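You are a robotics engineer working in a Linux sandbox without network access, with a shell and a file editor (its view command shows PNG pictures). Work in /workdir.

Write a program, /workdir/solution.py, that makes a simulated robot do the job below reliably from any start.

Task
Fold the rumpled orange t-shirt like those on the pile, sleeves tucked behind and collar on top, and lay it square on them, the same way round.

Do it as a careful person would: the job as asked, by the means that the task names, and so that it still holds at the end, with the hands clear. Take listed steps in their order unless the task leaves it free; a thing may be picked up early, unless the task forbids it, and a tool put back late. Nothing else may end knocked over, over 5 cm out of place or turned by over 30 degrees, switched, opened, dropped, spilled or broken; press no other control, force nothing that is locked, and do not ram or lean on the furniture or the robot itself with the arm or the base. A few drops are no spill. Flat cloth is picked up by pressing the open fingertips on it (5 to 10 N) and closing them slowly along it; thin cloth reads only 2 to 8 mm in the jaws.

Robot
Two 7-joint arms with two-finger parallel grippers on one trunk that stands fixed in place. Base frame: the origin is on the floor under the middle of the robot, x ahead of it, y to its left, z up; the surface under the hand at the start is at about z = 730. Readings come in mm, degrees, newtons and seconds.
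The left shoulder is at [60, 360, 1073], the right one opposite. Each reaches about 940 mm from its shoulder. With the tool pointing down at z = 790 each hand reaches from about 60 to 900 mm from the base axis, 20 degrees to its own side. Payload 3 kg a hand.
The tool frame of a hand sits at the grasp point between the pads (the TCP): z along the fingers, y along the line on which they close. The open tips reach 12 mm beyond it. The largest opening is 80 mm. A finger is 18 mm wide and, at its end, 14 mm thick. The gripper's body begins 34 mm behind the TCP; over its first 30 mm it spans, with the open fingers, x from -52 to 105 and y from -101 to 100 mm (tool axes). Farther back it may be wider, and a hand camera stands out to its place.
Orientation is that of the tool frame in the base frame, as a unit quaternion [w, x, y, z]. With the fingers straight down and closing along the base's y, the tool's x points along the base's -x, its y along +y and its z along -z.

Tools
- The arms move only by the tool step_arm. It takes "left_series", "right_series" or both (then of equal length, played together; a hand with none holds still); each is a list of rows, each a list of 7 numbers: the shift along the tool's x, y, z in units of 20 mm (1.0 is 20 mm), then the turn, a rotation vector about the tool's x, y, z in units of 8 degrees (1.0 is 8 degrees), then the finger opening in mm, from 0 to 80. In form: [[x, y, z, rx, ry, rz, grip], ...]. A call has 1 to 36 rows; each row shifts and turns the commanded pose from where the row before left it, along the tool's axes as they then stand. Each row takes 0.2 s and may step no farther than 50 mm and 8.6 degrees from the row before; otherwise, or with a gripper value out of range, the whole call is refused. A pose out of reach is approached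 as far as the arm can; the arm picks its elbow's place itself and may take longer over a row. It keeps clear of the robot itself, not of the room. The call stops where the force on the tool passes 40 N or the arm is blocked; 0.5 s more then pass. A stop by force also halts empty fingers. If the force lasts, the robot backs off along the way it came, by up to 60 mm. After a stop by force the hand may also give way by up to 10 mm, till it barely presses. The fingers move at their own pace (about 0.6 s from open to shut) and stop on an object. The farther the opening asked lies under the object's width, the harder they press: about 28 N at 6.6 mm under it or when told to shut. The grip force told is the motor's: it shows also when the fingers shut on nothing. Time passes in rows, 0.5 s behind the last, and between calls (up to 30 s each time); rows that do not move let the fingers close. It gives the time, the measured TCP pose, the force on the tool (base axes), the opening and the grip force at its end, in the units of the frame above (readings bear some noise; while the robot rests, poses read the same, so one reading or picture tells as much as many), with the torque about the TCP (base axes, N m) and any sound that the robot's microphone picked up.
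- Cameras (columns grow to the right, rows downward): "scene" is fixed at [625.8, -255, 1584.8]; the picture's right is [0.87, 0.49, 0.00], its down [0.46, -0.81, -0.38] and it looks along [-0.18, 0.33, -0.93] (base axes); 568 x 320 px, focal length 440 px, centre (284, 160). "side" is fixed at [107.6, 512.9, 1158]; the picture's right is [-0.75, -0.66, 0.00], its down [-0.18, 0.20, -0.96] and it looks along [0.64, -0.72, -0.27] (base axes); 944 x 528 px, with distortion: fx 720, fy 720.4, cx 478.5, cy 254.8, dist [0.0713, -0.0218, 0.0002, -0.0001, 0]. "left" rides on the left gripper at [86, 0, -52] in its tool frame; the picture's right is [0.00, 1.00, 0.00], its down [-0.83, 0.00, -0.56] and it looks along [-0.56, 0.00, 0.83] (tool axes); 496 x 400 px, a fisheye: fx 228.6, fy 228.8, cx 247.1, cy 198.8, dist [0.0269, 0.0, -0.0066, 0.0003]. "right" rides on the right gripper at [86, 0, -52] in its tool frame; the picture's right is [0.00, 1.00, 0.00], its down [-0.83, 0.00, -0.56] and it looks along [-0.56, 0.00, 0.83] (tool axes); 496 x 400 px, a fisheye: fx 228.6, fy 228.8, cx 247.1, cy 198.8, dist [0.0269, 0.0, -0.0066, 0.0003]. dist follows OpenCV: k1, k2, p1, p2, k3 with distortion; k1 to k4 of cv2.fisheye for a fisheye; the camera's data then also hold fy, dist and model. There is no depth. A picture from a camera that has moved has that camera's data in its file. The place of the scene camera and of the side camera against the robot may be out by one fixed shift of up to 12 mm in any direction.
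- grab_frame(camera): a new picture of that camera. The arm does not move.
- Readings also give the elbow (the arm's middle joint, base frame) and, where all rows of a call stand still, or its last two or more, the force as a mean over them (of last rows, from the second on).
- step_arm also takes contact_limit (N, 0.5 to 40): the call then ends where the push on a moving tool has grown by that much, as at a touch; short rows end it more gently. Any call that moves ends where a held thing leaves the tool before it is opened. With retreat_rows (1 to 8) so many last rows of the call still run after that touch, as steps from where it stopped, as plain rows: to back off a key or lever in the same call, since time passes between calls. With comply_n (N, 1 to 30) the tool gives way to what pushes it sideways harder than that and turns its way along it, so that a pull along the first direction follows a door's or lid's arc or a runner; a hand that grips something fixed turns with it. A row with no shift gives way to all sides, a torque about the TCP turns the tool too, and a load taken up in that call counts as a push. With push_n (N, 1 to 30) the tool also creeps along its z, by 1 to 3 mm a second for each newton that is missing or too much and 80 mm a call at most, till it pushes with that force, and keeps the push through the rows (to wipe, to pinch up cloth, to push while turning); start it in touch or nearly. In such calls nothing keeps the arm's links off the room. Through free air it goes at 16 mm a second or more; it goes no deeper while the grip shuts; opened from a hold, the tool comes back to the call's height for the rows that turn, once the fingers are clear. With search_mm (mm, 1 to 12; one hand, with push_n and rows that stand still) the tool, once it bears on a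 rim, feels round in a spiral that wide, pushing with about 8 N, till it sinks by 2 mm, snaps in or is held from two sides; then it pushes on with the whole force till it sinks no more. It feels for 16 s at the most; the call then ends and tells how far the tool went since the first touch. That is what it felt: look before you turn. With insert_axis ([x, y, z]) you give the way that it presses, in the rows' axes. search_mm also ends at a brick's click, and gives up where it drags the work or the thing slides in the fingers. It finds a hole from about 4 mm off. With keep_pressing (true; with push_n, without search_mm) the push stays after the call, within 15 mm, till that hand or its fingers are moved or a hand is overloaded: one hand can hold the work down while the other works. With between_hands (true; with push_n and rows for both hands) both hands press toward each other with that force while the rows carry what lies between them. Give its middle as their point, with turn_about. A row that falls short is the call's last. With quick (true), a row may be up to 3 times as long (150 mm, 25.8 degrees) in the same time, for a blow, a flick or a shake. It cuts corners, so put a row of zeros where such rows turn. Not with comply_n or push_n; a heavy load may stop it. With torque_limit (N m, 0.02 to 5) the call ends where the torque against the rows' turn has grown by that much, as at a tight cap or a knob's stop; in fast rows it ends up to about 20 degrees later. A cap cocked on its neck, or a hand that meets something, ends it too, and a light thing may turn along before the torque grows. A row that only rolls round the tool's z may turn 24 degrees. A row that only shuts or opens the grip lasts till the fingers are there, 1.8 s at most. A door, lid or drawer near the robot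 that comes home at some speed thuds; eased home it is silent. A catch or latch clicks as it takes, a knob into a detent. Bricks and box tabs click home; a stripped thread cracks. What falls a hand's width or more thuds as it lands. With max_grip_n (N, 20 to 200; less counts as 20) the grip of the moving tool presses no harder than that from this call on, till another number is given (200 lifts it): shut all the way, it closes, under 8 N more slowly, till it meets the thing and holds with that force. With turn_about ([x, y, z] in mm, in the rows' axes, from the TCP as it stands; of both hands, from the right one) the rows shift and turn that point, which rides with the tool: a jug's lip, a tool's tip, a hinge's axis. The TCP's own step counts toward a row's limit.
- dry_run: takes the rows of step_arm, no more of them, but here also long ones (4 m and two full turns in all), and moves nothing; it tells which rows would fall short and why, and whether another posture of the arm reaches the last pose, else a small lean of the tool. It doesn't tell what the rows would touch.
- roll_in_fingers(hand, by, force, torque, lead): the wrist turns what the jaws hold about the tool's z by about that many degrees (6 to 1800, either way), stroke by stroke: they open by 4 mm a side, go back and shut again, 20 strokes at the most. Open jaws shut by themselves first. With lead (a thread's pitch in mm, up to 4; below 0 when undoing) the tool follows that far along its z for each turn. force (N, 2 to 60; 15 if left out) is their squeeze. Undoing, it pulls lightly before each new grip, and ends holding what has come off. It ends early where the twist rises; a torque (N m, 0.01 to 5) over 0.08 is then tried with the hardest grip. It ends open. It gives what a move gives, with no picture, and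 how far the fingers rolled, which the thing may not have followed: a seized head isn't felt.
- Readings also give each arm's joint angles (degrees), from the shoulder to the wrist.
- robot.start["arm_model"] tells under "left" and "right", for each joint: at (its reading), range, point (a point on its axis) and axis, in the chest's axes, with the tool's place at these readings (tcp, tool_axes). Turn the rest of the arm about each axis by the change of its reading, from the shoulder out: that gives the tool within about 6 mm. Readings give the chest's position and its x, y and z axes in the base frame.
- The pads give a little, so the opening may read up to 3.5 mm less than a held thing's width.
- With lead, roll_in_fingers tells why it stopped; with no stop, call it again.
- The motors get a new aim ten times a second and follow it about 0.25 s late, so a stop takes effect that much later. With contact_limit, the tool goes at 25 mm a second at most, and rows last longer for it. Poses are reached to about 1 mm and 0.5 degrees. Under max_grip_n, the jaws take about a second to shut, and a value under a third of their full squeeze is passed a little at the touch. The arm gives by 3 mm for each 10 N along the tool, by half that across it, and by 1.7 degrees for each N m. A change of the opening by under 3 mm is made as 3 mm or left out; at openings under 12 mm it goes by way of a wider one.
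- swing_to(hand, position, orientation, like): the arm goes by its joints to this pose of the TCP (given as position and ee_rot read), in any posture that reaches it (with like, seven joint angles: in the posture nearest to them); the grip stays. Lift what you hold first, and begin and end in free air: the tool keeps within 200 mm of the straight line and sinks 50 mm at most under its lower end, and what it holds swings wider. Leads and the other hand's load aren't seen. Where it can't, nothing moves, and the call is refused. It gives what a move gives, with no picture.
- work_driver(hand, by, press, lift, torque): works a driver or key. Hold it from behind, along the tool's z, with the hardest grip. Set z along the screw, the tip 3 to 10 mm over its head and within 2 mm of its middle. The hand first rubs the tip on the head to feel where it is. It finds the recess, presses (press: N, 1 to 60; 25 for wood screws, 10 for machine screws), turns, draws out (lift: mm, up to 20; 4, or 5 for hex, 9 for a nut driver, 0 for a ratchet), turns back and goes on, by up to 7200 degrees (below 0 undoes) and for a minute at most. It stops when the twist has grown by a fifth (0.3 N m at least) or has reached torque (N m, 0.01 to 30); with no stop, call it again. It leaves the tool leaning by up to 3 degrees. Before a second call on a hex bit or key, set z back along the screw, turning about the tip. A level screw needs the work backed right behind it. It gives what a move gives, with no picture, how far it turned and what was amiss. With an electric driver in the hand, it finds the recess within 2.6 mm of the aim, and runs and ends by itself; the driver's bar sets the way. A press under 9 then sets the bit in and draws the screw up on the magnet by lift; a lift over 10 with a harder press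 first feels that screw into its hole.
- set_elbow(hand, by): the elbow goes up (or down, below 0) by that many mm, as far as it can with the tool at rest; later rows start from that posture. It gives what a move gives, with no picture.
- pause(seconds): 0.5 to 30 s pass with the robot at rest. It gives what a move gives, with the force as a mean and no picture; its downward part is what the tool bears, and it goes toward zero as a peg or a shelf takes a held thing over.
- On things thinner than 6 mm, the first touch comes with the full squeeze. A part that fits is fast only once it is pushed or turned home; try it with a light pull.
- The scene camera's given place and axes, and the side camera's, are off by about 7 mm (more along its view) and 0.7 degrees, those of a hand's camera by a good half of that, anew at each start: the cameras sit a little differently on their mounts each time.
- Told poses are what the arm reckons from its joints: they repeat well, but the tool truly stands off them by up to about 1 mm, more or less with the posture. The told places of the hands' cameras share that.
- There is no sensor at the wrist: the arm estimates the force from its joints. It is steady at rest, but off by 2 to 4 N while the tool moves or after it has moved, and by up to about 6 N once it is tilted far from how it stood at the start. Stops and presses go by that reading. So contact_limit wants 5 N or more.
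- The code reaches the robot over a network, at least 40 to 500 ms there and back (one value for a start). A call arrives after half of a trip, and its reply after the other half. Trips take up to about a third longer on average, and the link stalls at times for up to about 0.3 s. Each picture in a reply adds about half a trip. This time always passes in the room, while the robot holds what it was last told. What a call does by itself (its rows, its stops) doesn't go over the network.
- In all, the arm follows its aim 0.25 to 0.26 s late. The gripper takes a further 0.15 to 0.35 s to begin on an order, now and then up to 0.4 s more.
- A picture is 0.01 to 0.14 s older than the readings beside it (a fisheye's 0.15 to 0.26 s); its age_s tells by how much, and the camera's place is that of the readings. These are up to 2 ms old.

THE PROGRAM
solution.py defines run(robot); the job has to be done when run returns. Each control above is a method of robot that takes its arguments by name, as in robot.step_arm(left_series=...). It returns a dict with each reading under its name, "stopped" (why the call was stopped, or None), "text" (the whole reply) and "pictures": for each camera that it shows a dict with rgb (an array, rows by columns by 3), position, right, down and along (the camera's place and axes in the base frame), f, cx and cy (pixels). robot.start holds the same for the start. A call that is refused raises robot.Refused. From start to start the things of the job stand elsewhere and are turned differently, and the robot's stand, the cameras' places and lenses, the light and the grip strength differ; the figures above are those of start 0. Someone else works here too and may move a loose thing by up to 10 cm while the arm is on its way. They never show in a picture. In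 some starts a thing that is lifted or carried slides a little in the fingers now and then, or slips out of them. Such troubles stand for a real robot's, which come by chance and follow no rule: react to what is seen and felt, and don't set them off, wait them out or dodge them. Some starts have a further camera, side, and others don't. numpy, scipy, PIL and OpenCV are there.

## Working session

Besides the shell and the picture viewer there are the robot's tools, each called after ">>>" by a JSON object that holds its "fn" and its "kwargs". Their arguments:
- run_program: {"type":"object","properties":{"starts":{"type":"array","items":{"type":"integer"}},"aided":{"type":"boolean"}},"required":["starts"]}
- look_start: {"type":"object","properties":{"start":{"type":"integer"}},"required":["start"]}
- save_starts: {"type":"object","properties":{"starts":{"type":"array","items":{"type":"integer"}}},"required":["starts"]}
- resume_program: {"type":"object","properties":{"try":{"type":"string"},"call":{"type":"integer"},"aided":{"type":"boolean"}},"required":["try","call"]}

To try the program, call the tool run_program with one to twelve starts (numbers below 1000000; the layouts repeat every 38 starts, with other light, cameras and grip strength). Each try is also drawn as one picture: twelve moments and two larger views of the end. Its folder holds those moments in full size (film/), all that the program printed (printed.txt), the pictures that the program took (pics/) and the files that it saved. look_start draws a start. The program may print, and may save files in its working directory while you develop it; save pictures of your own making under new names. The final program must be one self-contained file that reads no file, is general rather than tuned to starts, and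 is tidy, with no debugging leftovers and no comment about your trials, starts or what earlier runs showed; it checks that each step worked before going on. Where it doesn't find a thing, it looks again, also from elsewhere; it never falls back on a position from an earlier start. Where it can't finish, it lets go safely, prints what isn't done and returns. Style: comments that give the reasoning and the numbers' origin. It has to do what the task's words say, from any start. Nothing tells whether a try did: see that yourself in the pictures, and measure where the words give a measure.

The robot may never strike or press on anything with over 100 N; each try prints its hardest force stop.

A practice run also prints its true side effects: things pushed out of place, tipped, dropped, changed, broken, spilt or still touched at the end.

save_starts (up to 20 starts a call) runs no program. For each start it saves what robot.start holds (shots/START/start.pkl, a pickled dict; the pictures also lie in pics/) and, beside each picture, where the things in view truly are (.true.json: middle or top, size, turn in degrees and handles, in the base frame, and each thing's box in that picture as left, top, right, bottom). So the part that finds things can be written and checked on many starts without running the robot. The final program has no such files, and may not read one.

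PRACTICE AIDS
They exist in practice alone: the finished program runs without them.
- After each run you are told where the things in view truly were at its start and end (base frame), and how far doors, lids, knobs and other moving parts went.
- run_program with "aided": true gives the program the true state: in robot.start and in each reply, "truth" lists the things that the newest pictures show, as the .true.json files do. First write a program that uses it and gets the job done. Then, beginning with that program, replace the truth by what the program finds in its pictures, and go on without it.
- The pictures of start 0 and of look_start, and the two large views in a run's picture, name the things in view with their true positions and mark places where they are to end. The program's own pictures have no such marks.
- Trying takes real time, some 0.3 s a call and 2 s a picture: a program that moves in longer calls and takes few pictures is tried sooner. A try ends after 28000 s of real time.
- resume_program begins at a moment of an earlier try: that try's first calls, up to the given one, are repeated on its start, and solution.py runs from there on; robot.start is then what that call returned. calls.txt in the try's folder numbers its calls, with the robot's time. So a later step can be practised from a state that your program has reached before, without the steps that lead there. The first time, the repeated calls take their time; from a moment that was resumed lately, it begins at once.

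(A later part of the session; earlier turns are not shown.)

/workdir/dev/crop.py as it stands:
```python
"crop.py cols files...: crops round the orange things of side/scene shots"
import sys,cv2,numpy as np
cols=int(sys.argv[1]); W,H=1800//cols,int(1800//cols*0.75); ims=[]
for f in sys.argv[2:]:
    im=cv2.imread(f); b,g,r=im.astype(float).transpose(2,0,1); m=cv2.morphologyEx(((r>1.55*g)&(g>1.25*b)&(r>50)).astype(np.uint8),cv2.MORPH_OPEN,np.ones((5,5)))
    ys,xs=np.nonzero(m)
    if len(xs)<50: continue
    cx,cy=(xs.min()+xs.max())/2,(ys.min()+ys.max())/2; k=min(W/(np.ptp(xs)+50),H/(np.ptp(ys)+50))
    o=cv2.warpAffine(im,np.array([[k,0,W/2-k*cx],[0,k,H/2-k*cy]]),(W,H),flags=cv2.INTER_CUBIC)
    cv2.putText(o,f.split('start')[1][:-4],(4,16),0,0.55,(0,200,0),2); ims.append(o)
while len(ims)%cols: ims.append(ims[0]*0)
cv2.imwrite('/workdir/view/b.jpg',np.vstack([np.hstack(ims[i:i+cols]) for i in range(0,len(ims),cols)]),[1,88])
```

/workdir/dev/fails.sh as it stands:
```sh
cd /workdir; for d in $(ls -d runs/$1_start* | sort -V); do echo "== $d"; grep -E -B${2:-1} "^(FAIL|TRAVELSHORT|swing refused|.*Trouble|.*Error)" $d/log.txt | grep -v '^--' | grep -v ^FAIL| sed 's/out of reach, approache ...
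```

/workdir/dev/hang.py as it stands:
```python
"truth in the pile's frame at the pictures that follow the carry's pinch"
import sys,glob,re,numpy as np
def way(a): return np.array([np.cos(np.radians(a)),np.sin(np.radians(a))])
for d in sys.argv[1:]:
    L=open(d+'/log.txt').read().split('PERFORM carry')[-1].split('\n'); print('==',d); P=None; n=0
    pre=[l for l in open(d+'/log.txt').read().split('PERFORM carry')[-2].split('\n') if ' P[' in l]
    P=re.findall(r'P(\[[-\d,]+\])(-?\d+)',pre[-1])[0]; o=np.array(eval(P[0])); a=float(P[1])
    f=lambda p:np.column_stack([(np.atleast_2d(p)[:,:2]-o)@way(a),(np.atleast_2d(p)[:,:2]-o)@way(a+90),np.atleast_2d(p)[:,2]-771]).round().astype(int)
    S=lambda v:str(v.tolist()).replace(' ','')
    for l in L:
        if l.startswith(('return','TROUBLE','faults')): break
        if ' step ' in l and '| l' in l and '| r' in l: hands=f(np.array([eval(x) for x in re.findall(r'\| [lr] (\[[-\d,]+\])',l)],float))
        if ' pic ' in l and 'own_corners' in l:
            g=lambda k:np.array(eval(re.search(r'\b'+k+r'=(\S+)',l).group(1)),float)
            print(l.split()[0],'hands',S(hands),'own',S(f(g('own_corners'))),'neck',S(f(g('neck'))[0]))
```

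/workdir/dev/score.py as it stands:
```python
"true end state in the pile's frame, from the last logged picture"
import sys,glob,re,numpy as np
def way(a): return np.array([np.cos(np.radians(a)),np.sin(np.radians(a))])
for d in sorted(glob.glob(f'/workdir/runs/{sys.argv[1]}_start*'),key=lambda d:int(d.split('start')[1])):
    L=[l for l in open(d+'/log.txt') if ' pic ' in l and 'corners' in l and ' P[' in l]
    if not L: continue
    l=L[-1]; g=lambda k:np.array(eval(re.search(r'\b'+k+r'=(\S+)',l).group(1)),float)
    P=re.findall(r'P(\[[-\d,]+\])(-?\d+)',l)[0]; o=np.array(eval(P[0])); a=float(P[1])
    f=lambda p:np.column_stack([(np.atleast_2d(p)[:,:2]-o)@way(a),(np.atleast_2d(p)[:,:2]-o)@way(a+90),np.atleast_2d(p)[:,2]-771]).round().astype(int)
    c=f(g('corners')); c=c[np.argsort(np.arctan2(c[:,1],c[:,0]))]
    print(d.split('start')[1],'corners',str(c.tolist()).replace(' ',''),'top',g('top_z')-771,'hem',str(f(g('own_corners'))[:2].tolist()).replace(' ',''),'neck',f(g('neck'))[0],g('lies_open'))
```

```bash
cd /workdir; for s in 38 39 40 44 45 48 49 51 59 64 66 73; do echo "== $s $(head -1 runs/020_start$s/log.txt | cut -c1-12) $(grep -c '^lie' runs/020_start$s/log.txt) lies"; grep '^lie' runs/020_start$s/log.txt | tail -1 | sed 's/.*fold/fold/'; grep -E '^(folded|half|variant)' runs/020_start$s/log.txt | cut -c1-130 | uniq; grep -B2 '^TROUBLE' runs/020_start$s/log.txt | sed 's/ F\[[^]]*\]//g; s/\[.run., .work., //; s/out of reach, approached as far as the arm can//'| cut -c1-330 | grep -v -E '^(PERFORM|pinched)'; done
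```

```text
== 38 start 5460 / 3 lies
fold [-103, -100, -100, -99, -101, -101, -100, -102] bow 2 span [109.  98.  82.] True
folded [474.  17.] 91.1 length 481 widths [193, 199, 203, 203, 199, 199, 207] widest 106 print []
half hem [475. -40.] drawn 184 top [468. 289.] 227
#79 [1172s t=185.0] step 1  | l [552,227,756] w41.9 q[-20,42,33,117,-24,50,-150] | r [386,221,755] w41.7 q[36,52,28,96,-38,40,-97] 
TROUBLE a pinch caught nothing 'fold_in_half', 'perform', 'act', 'pinch_abreast', 'pinch']
== 39 start 5734 / 3 lies
fold [-96, -98, -100, -105, -107, -109, -111, -113] bow 2 span [104.  98. 106.] True
folded [588.  38.] 90.2 length 469 widths [195, 205, 209, 213, 211, 209, 213] widest 111 print []
half hem [588.  15.] drawn 212 top [586. 344.] 227
#80 [1207s t=191.6] step 1  | l [673,245,757] w41.9 q[-3,47,15,98,-12,48,-163] | r [500,242,756] w42.1 q[44,59,15,79,-42,40,-97] 
TROUBLE a pinch caught nothing 'fold_in_half', 'perform', 'act', 'pinch_abreast', 'pinch']
== 40 start 4534 / 3 lies
fold [-103, -99, -101, -101, -101, -99, -99, -99] bow 2 span [104.  99.  89.] True
folded [582. 114.] 91.1 length 478 widths [203, 205, 213, 211, 207, 207, 209] widest 109 print []
half hem [585. -26.] drawn 99 top [579. 303.] 227
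half seen -5
folded [578.  85.] -88.1 length 239 widths [223, 223, 223, 223, 217, 213, 207] widest 112 print [[-56.0, -19.0], [-53.0, -23.0]]
folded [578.  85.] -88.1 length 240 widths [225, 223, 225, 223, 215, 211, 207] widest 112 print [[-56.0, -18.0], [-54.0, -21.0]]
variant: land 0 start 1 unpinch False carry 50 -4 unpinch True
variant: land 0 start 1 unpinch False carry 50 -4 unpinch True
#111 [1231s t=238.8] step 7  | l [625,-6,947] w77.0 q[-7,30,40,112,-4,29,-96] | r [572,-326,858] w77.0 q[9,14,-5,139,42,22,-90] 
TROUBLE a move fell short: out of reach 'carry', 'perform', 'act', 'rows', '_play']
== 44 start 6233 / 3 lies
fold [-96, -97, -97, -98, -99, -102, -103, -106] bow 1 span [100.  81. 100.] True
folded [331.  -3.] 90.5 length 475 widths [195, 201, 207, 207, 205, 207, 209] widest 105 print []
half hem [331. -40.] drawn 201 top [328. 289.] 227
half hem [331. -40.] drawn 201 top [328. 289.] 227
#67 [980s t=135.5] step 5  | l [425,90,914] w60.0 q[58,2,-23,141,9,43,-103] | r [338,-87,930] w60.0 q[36,-13,10,156,-1,37,-86] 
TROUBLE a move fell short: out of reach 'fold_in_half', 'perform', 'act', 'rows', '_play']
== 45 start 4890 / 3 lies
fold [-75, -75, -80, -82, -85, -90, -92, -97] bow 2 span [88. 75. 90.] True
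folded [518.  99.] 93.3 length 463 widths [196, 201, 203, 202, 197, 211, 194] widest 113 print []
half hem [525. -22.] drawn 111 top [506. 307.] 227
half seen 19
folded [508. 106.] -81.2 length 225 widths [198, 201, 202, 223, 218, 209, 210] widest 122 print []
folded [508. 108.] -81.9 length 225 widths [195, 199, 203, 226, 217, 210, 207] widest 122 print [[-38.0, -16.0]]
variant: land 0 start 1 unpinch False carry 37 0 unpinch True
variant: land 0 start 1 unpinch False carry 37 0 unpinch True
#104 [1294s t=222.3] step 7  | l [625,11,942] w76.8 q[13,24,17,112,32,33,-124] | r [597,-299,844] w76.4 q[6,20,0,132,18,23,-67] 
TROUBLE a move fell short: out of reach 'carry', 'perform', 'act', 'rows', '_play']
== 48 start 5198 / 3 lies
fold [-98, -98, -100, -100, -100, -100, -100, -98] bow 2 span [103.  98.  89.] True
folded [327.  72.] 93.7 length 476 widths [187, 196, 202, 204, 200, 198, 198] widest 102 print []
half hem [323. 131.] drawn 297 top [302. 457.] 230
half hem [323. 131.] drawn 297 top [302. 457.] 230
#67 [1101s t=159.5] step 5  | l [414,205,895] w60.0 q[26,-5,-4,154,7,39,-114] | r [343,14,946] w60.5 q[50,-2,4,141,-4,43,-76] 
TROUBLE a move fell short: out of reach 'fold_in_half', 'perform', 'act', 'rows', '_play']
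== 49 start 5285 / 3 lies
fold [-96, -101, -103, -105, -107, -109, -108, -108] bow 2 span [112.  97. 108.] True
folded [640. 109.] 92.0 length 481 widths [199, 207, 213, 214, 209, 211, 207] widest 108 print []
half hem [641.  88.] drawn 219 top [632. 329.] 315
half hem [641.  88.] drawn 219 top [632. 329.] 315
#67 [987s t=161.6] step 5  | l [690,210,912] w60.5 q[11,29,3,102,-2,53,-117] | r [596,38,919] w59.9 q[54,30,-18,103,-4,45,-90] 
TROUBLE a move fell short: out of reach 'fold_in_half', 'perform', 'act', 'rows', '_play']
== 51 start 5625 / 3 lies
fold [-94, -96, -100, -100, -100, -102, -104, -108] bow 2 span [98. 93. 98.] True
folded [480.   2.] 92.0 length 472 widths [205, 209, 211, 210, 203, 203, 207] widest 109 print []
half hem [481. -40.] drawn 194 top [470. 289.] 227
half seen 3
folded [472.  87.] -83.1 length 238 widths [208, 208, 208, 207, 209, 211, 208] widest 107 print [[-58.0, -15.0], [-67.0, -2.0]]
folded [473.  87.] -82.9 length 238 widths [209, 209, 209, 208, 208, 210, 210] widest 107 print [[-67.0, -3.0]]
variant: land 1 start 0 unpinch False carry 50 -4 unpinch True
variant: land 1 start 0 unpinch False carry 50 -4 unpinch True
#103 [1182s t=204.8] step 7  | l [566,-16,952] w76.8 q[28,17,8,120,20,28,-54] | r [629,-334,885] w76.8 q[10,20,-8,122,11,40,-114] 
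TROUBLE a move fell short: out of reach 'carry', 'perform', 'act', 'rows', '_play']
== 59 start 5715 / 3 lies
fold [-105, -102, -102, -102, -101, -101, -101, -104] bow 2 span [109. 102.  89.] True
folded [584.  -0.] 91.8 length 475 widths [203, 203, 207, 210, 205, 203, 209] widest 106 print []
half hem [584. -12.] drawn 225 top [574. 317.] 227
half seen 6
folded [577. 106.] -90.0 length 241 widths [211, 211, 215, 217, 217, 219, 209] widest 111 print [[-63.0, -7.0], [-66.0, -3.0]]
folded [576. 106.] -89.4 length 241 widths [213, 213, 215, 217, 217, 217, 209] widest 111 print [[-63.0, -7.0], [-68.0, -2.0]]
variant: land 1 start 1 unpinch False carry 37 -5 unpinch False
== 64 start 5564 / 3 lies
fold [-106, -109, -108, -109, -108, -109, -106, -107] bow 2 span [108. 106.  93.] True
folded [382. 157.] 92.5 length 465 widths [199, 201, 205, 207, 204, 203, 203] widest 105 print []
half hem [390. -40.] drawn 35 top [376. 289.] 227
half hem [390. -40.] drawn 35 top [376. 289.] 227
#76 [1360s t=185.6] step 5  | l [453,187,956] w60.1 q[20,-7,2,144,6,50,-113] | r [359,-26,897] w60.1 q[34,1,15,146,-5,34,-80] 
TROUBLE a move fell short: out of reach 'fold_in_half', 'perform', 'act', 'rows', '_play']
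== 66 start 5264 / 3 lies
fold [-93, -94, -96, -96, -97, -101, -104, -106] bow 2 span [99. 94. 92.] True
folded [335. 194.] 93.6 length 472 widths [202, 204, 206, 206, 203, 205, 205] widest 106 print []
half hem [348. -26.] drawn 16 top [328. 302.] 227
half hem [348. -26.] drawn 16 top [328. 302.] 227
#75 [1201s t=186.0] step 5  | l [434,221,960] w60.1 q[51,-14,-32,149,-4,50,-108] | r [334,-2,906] w59.4 q[44,1,9,145,-4,36,-76] 
TROUBLE a move fell short: out of reach 'fold_in_half', 'perform', 'act', 'rows', '_play']
== 73 start 4688 / 3 lies
fold [-88, -90, -93, -92, -93, -95, -96, -97] bow 2 span [97. 86. 88.] True
folded [473. 140.] 93.4 length 466 widths [198, 201, 207, 209, 206, 204, 197] widest 110 print []
half hem [481.  12.] drawn 105 top [461. 341.] 227
half hem [481.  12.] drawn 105 top [461. 341.] 227
#67 [1097s t=185.9] step 5  | l [526,192,939] w60.0 q[36,6,-17,132,8,51,-117] | r [438,2,896] w60.0 q[45,12,-1,132,-5,37,-84] 
TROUBLE a move fell short: out of reach 'fold_in_half', 'perform', 'act', 'rows', '_play']
```

```bash
cd /workdir && for s in 38 39 40 45 51 59; do echo "== $s"; grep -A12 -E '^PERFORM (fold_in_half|carry)' runs/020_start$s/log.txt | grep -E 'push_n' | sed 's/ q\[[^]]*\]//g' | cut -c1-160; done; python3 dev/score.py 020 | grep '^59'; python3 dev/hang.py runs/020_start59; python3 dev/sheet.py 020 38,39,40,45,51,59 'd07_strip|d08_strip|d09_strip|hem' 5 280 0.65;  cp view/a.jpg view/c.jpg; python3 dev/sheet.py 020 40,45,51,59 'd1[01]_packet|d1._end' 3 160 1.5
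```

```text
== 38
#74 [1064s t=173.3] step 4 {'push_n': 7.0} | l [552,224,749] F[0,0,1] w0.0 | r [386,224,746] F[0,0,3] w4.6 stopped in row 3 (right hand): the held thing left th
#78 [1159s t=183.6] step 4 {'push_n': 7.0} | l [553,224,749] F[-1,-1,9] w0.0 | r [387,222,746] F[1,-1,7] w4.8 
== 39
#76 [1119s t=181.3] step 4 {'push_n': 7.0} | l [674,243,749] F[-2,-1,7] w0.0 | r [503,245,748] F[0,0,8] w4.4 
#79 [1196s t=190.1] step 4 {'push_n': 7.0} | l [673,243,749] F[-2,0,8] w0.8 | r [503,245,749] F[-1,0,8] w7.3 
== 40
#85 [1131s t=195.4] step 4 {'push_n': 7.0} | l [662,326,748] F[2,0,6] w2.2 | r [496,324,748] F[1,-4,8] w4.1 
== 45
#74 [1124s t=172.3] step 4 {'push_n': 7.0} | l [586,306,751] F[0,-2,8] w0.0 | r [428,298,747] F[4,1,7] w5.5 
#77 [1187s t=181.1] step 4 {'push_n': 7.0} | l [585,306,750] F[0,-1,7] w4.7 | r [428,298,746] F[3,2,6] w4.3 
== 51
#75 [1030s t=159.7] step 4 {'push_n': 7.0} | l [555,207,748] F[-2,-1,8] w2.0 | r [391,202,747] F[0,2,7] w4.8 
== 59
#78 [1120s t=186.2] step 4 {'push_n': 7.0} | l [662,211,749] F[-3,2,8] w5.3 | r [494,207,748] F[0,0,7] w5.5 
#111 [1278s t=245.6] step 4 {'push_n': 7.0} | l [655,22,752] F[-2,0,6] w8.4 | r [499,22,751] F[0,-1,7] w4.5 
59 corners [[-141,-92,6],[84,-111,11],[92,86,12],[-122,122,12]] top 44.0 hem [[94,44,17],[80,-62,12]] neck [70 15 30] 0.28
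== runs/020_start59
#113 hands [[-103,79,222],[-102,-79,222]] own [[-88,54,231],[-93,-67,211],[-101,-68,136],[-100,111,105]] neck [-91,15,225]
#120 hands [[98,219,179],[48,-81,180]] own [[93,43,18],[79,-63,11],[-30,-52,10],[-54,105,9]] neck [69,15,30]
```

View /workdir/view/c.jpg

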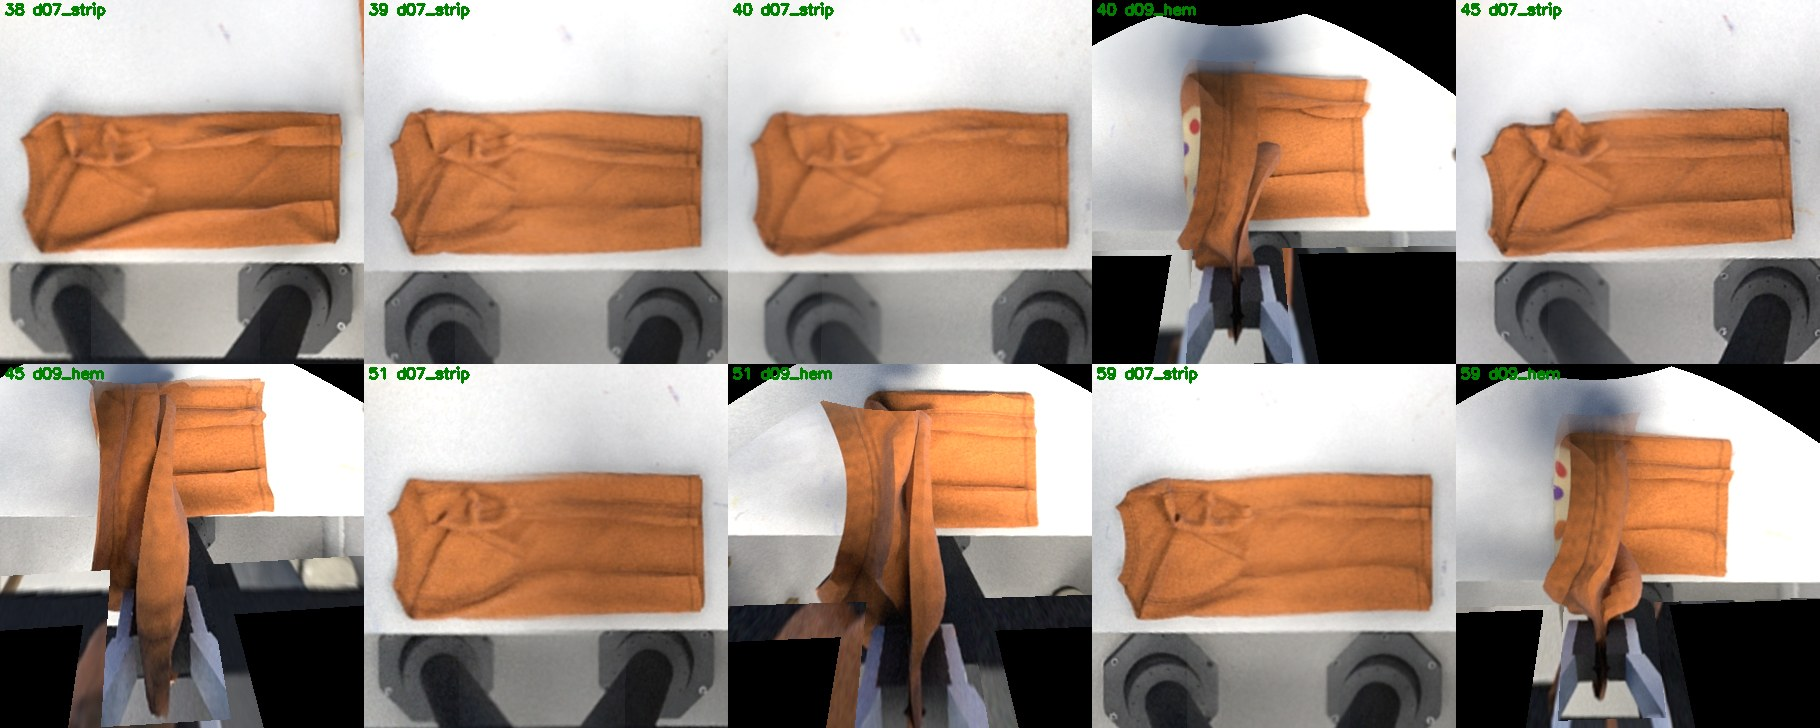

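View /workdir/view/a.jpg

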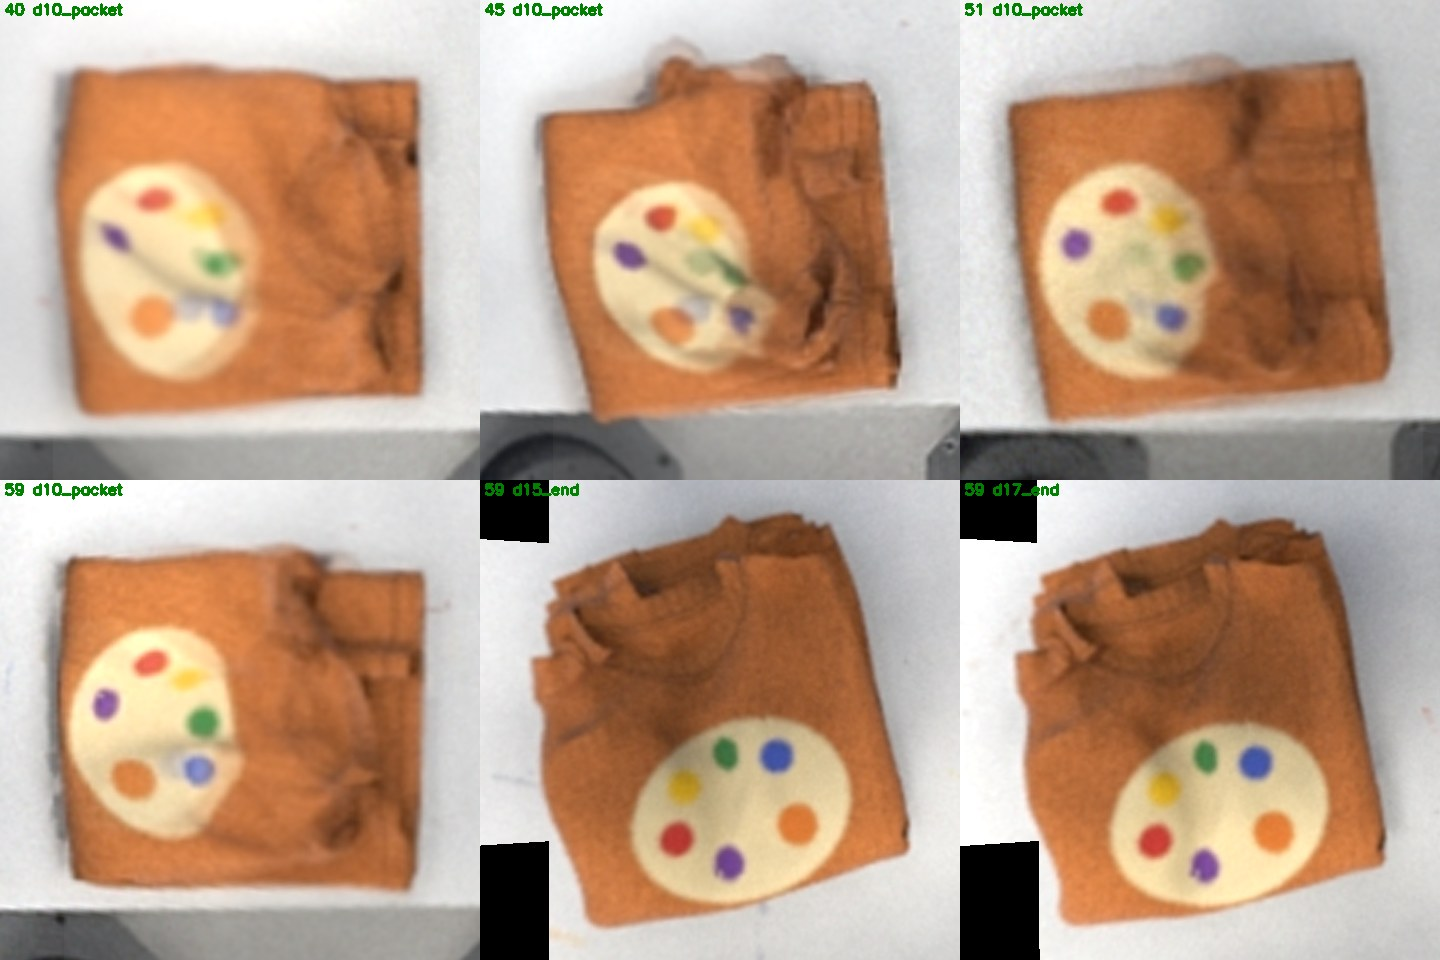

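```bash
cd /workdir && ls runs/020_start{40,45,51,59}/s*jpg | tr '\n' ' '; python3 dev/crop.py 3 $(ls runs/020_start{40,45,51,59}/s*{11_packet,carry,16_end}_side.jpg runs/020_start59/s*carry_scene.jpg 2>/dev/null); for s in 40 45 51 59; do grep -A22 '^PERFORM fold_in_half' runs/020_start$s/log.txt | grep -E 'pic|step' | sed 's/ q\[[^]]*\]//g; s/ F\[[^]]*\]//g; s/ P\[.*//; s/\[[0-9]*s t=[0-9.]*\]//' | cut -c1-230 | grep -A7 -m1 ' pic ' | cut -c1-230; echo; done
```

```text
runs/020_start40/s08_strip_side.jpg runs/020_start40/s11_packet_side.jpg runs/020_start40/s13_packet_side.jpg runs/020_start45/s08_strip_side.jpg runs/020_start45/s11_packet_side.jpg runs/020_start45/s13_packet_side.jpg runs/020_start51/s08_strip_side.jpg runs/020_start51/s11_packet_side.jpg runs/020_start51/s13_packet_side.jpg runs/020_start59/s08_strip_side.jpg runs/020_start59/s11_packet_side.jpg runs/020_start59/s13_packet_side.jpg runs/020_start59/s14_carry_scene.jpg runs/020_start59/s14_carry_side.jpg runs/020_start59/s16_end_side.jpg runs/020_start59/s18_end_side.jpg #87 pic left corners=[[681,-28,739],[687,239,741],[464,222,735],[472,-30,738]] top_z=912 own_corners=[[641,-28,740],[519,-25,737],[574,117,807],[650,205,749]] lies_open=0.33 neck=[591,186,894] 
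#88 pic right corners=[[681,-28,739],[687,239,741],[464,222,735],[472,-30,738]] top_z=912 own_corners=[[641,-28,740],[519,-25,737],[577,119,808],[650,205,749]] lies_open=0.33 neck=[591,186,894] 
#89  step 12  | l [666,19,764] w2.2 | r [502,16,764] w4.1 
#90  step 1  | l [666,19,764] w59.9 | r [502,16,764] w60.3 
#91  step 6  | l [666,168,951] w59.9 | r [501,16,950] w60.3 
#92  step 13  | l [592,285,1130] w79.9 | r [593,-115,1130] w79.9 
#93 pic left corners=[[682,-29,733],[686,198,756],[465,192,751],[470,-31,734]] top_z=775 own_corners=[[642,-29,741],[518,-26,737],[575,67,735],[650,174,748]] lies_open=0.28 neck=[596,-14,736]
#96  step 8  | l [432,561,1131] w79.9 

#79 pic left corners=[[609,7,739],[598,247,733],[396,214,745],[410,-7,738]] top_z=920 own_corners=[[565,12,741],[454,-1,737],[555,158,833],[626,119,779]] lies_open=0.3 neck=[515,193,901] 
#80 pic right corners=[[609,7,739],[598,247,733],[396,214,745],[410,-7,738]] top_z=920 own_corners=[[565,12,741],[454,-1,737],[555,157,833],[628,120,779]] lies_open=0.3 neck=[515,193,901] 
#81  step 11  | l [599,50,764] w2.7 | r [444,41,765] w4.3 
#82  step 1  | l [598,49,764] w60.1 | r [443,40,763] w59.7 
#83  step 6  | l [598,200,950] w60.1 | r [443,40,950] w59.7 
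#84  step 13  | l [541,289,1130] w80.0 | r [540,-113,1130] w79.6 
#86 pic left corners=[[613,12,733],[596,232,739],[396,198,744],[410,-8,737]] top_z=786 own_corners=[[566,15,746],[455,-1,737],[558,92,740],[636,129,731]] lies_open=0.27 neck=[521,81,758]
#89  step 7  | l [429,560,1131] w80.0 

#77 pic left corners=[[577,-33,734],[577,218,753],[362,208,736],[367,-34,742]] top_z=917 own_corners=[[527,-31,741],[411,-29,737],[509,146,833],[556,108,789]] lies_open=0.32 neck=[470,195,867] 
#78 pic right corners=[[577,-33,734],[577,218,753],[362,208,736],[367,-34,742]] top_z=917 own_corners=[[527,-31,741],[411,-29,737],[509,146,833],[553,107,788]] lies_open=0.32 neck=[470,195,867] 
#79  step 12  | l [559,30,764] w2.0 | r [398,25,764] w4.4 
#80  step 1  | l [560,30,764] w60.4 | r [398,24,763] w60.0 
#81  step 6  | l [559,180,949] w60.4 | r [398,23,950] w60.0 
#82  step 13  | l [496,271,1131] w80.0 | r [496,-131,1129] w80.0 
#85 pic left corners=[[586,-13,735],[567,219,738],[356,191,736],[376,-35,740]] top_z=796 own_corners=[[537,-16,741],[420,-26,737],[513,72,745],[553,97,745]] lies_open=0.29 neck=[474,71,753] 
#88  step 7  | l [431,559,1131] w80.0 

#80 pic left corners=[[682,240,746],[470,240,749],[456,-4,736],[671,-14,733]] top_z=914 own_corners=[[619,-9,740],[514,-1,736],[478,145,799],[670,136,756]] lies_open=0.32 neck=[590,197,890] 
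#81 pic right corners=[[682,240,746],[470,240,749],[456,-4,736],[671,-14,733]] top_z=914 own_corners=[[619,-9,740],[514,-1,736],[475,148,800],[670,136,756]] lies_open=0.32 neck=[589,198,891] 
#82  step 11  | l [664,61,765] w3.0 | r [500,57,764] w5.3 
#83  step 1  | l [665,61,763] w59.6 | r [500,55,764] w59.5 
#84  step 6  | l [665,210,949] w59.7 | r [501,55,950] w59.5 
#85  step 13  | l [593,299,1129] w79.8 | r [596,-102,1129] w79.5 
#86 pic left corners=[[672,-10,733],[685,221,738],[470,222,743],[457,-3,737]] top_z=792 own_corners=[[620,-7,741],[515,0,736],[505,87,739],[678,130,741]] lies_open=0.3 neck=[595,21,756] 
#89  step 7  | l [429,560,1131] w79.8 
```

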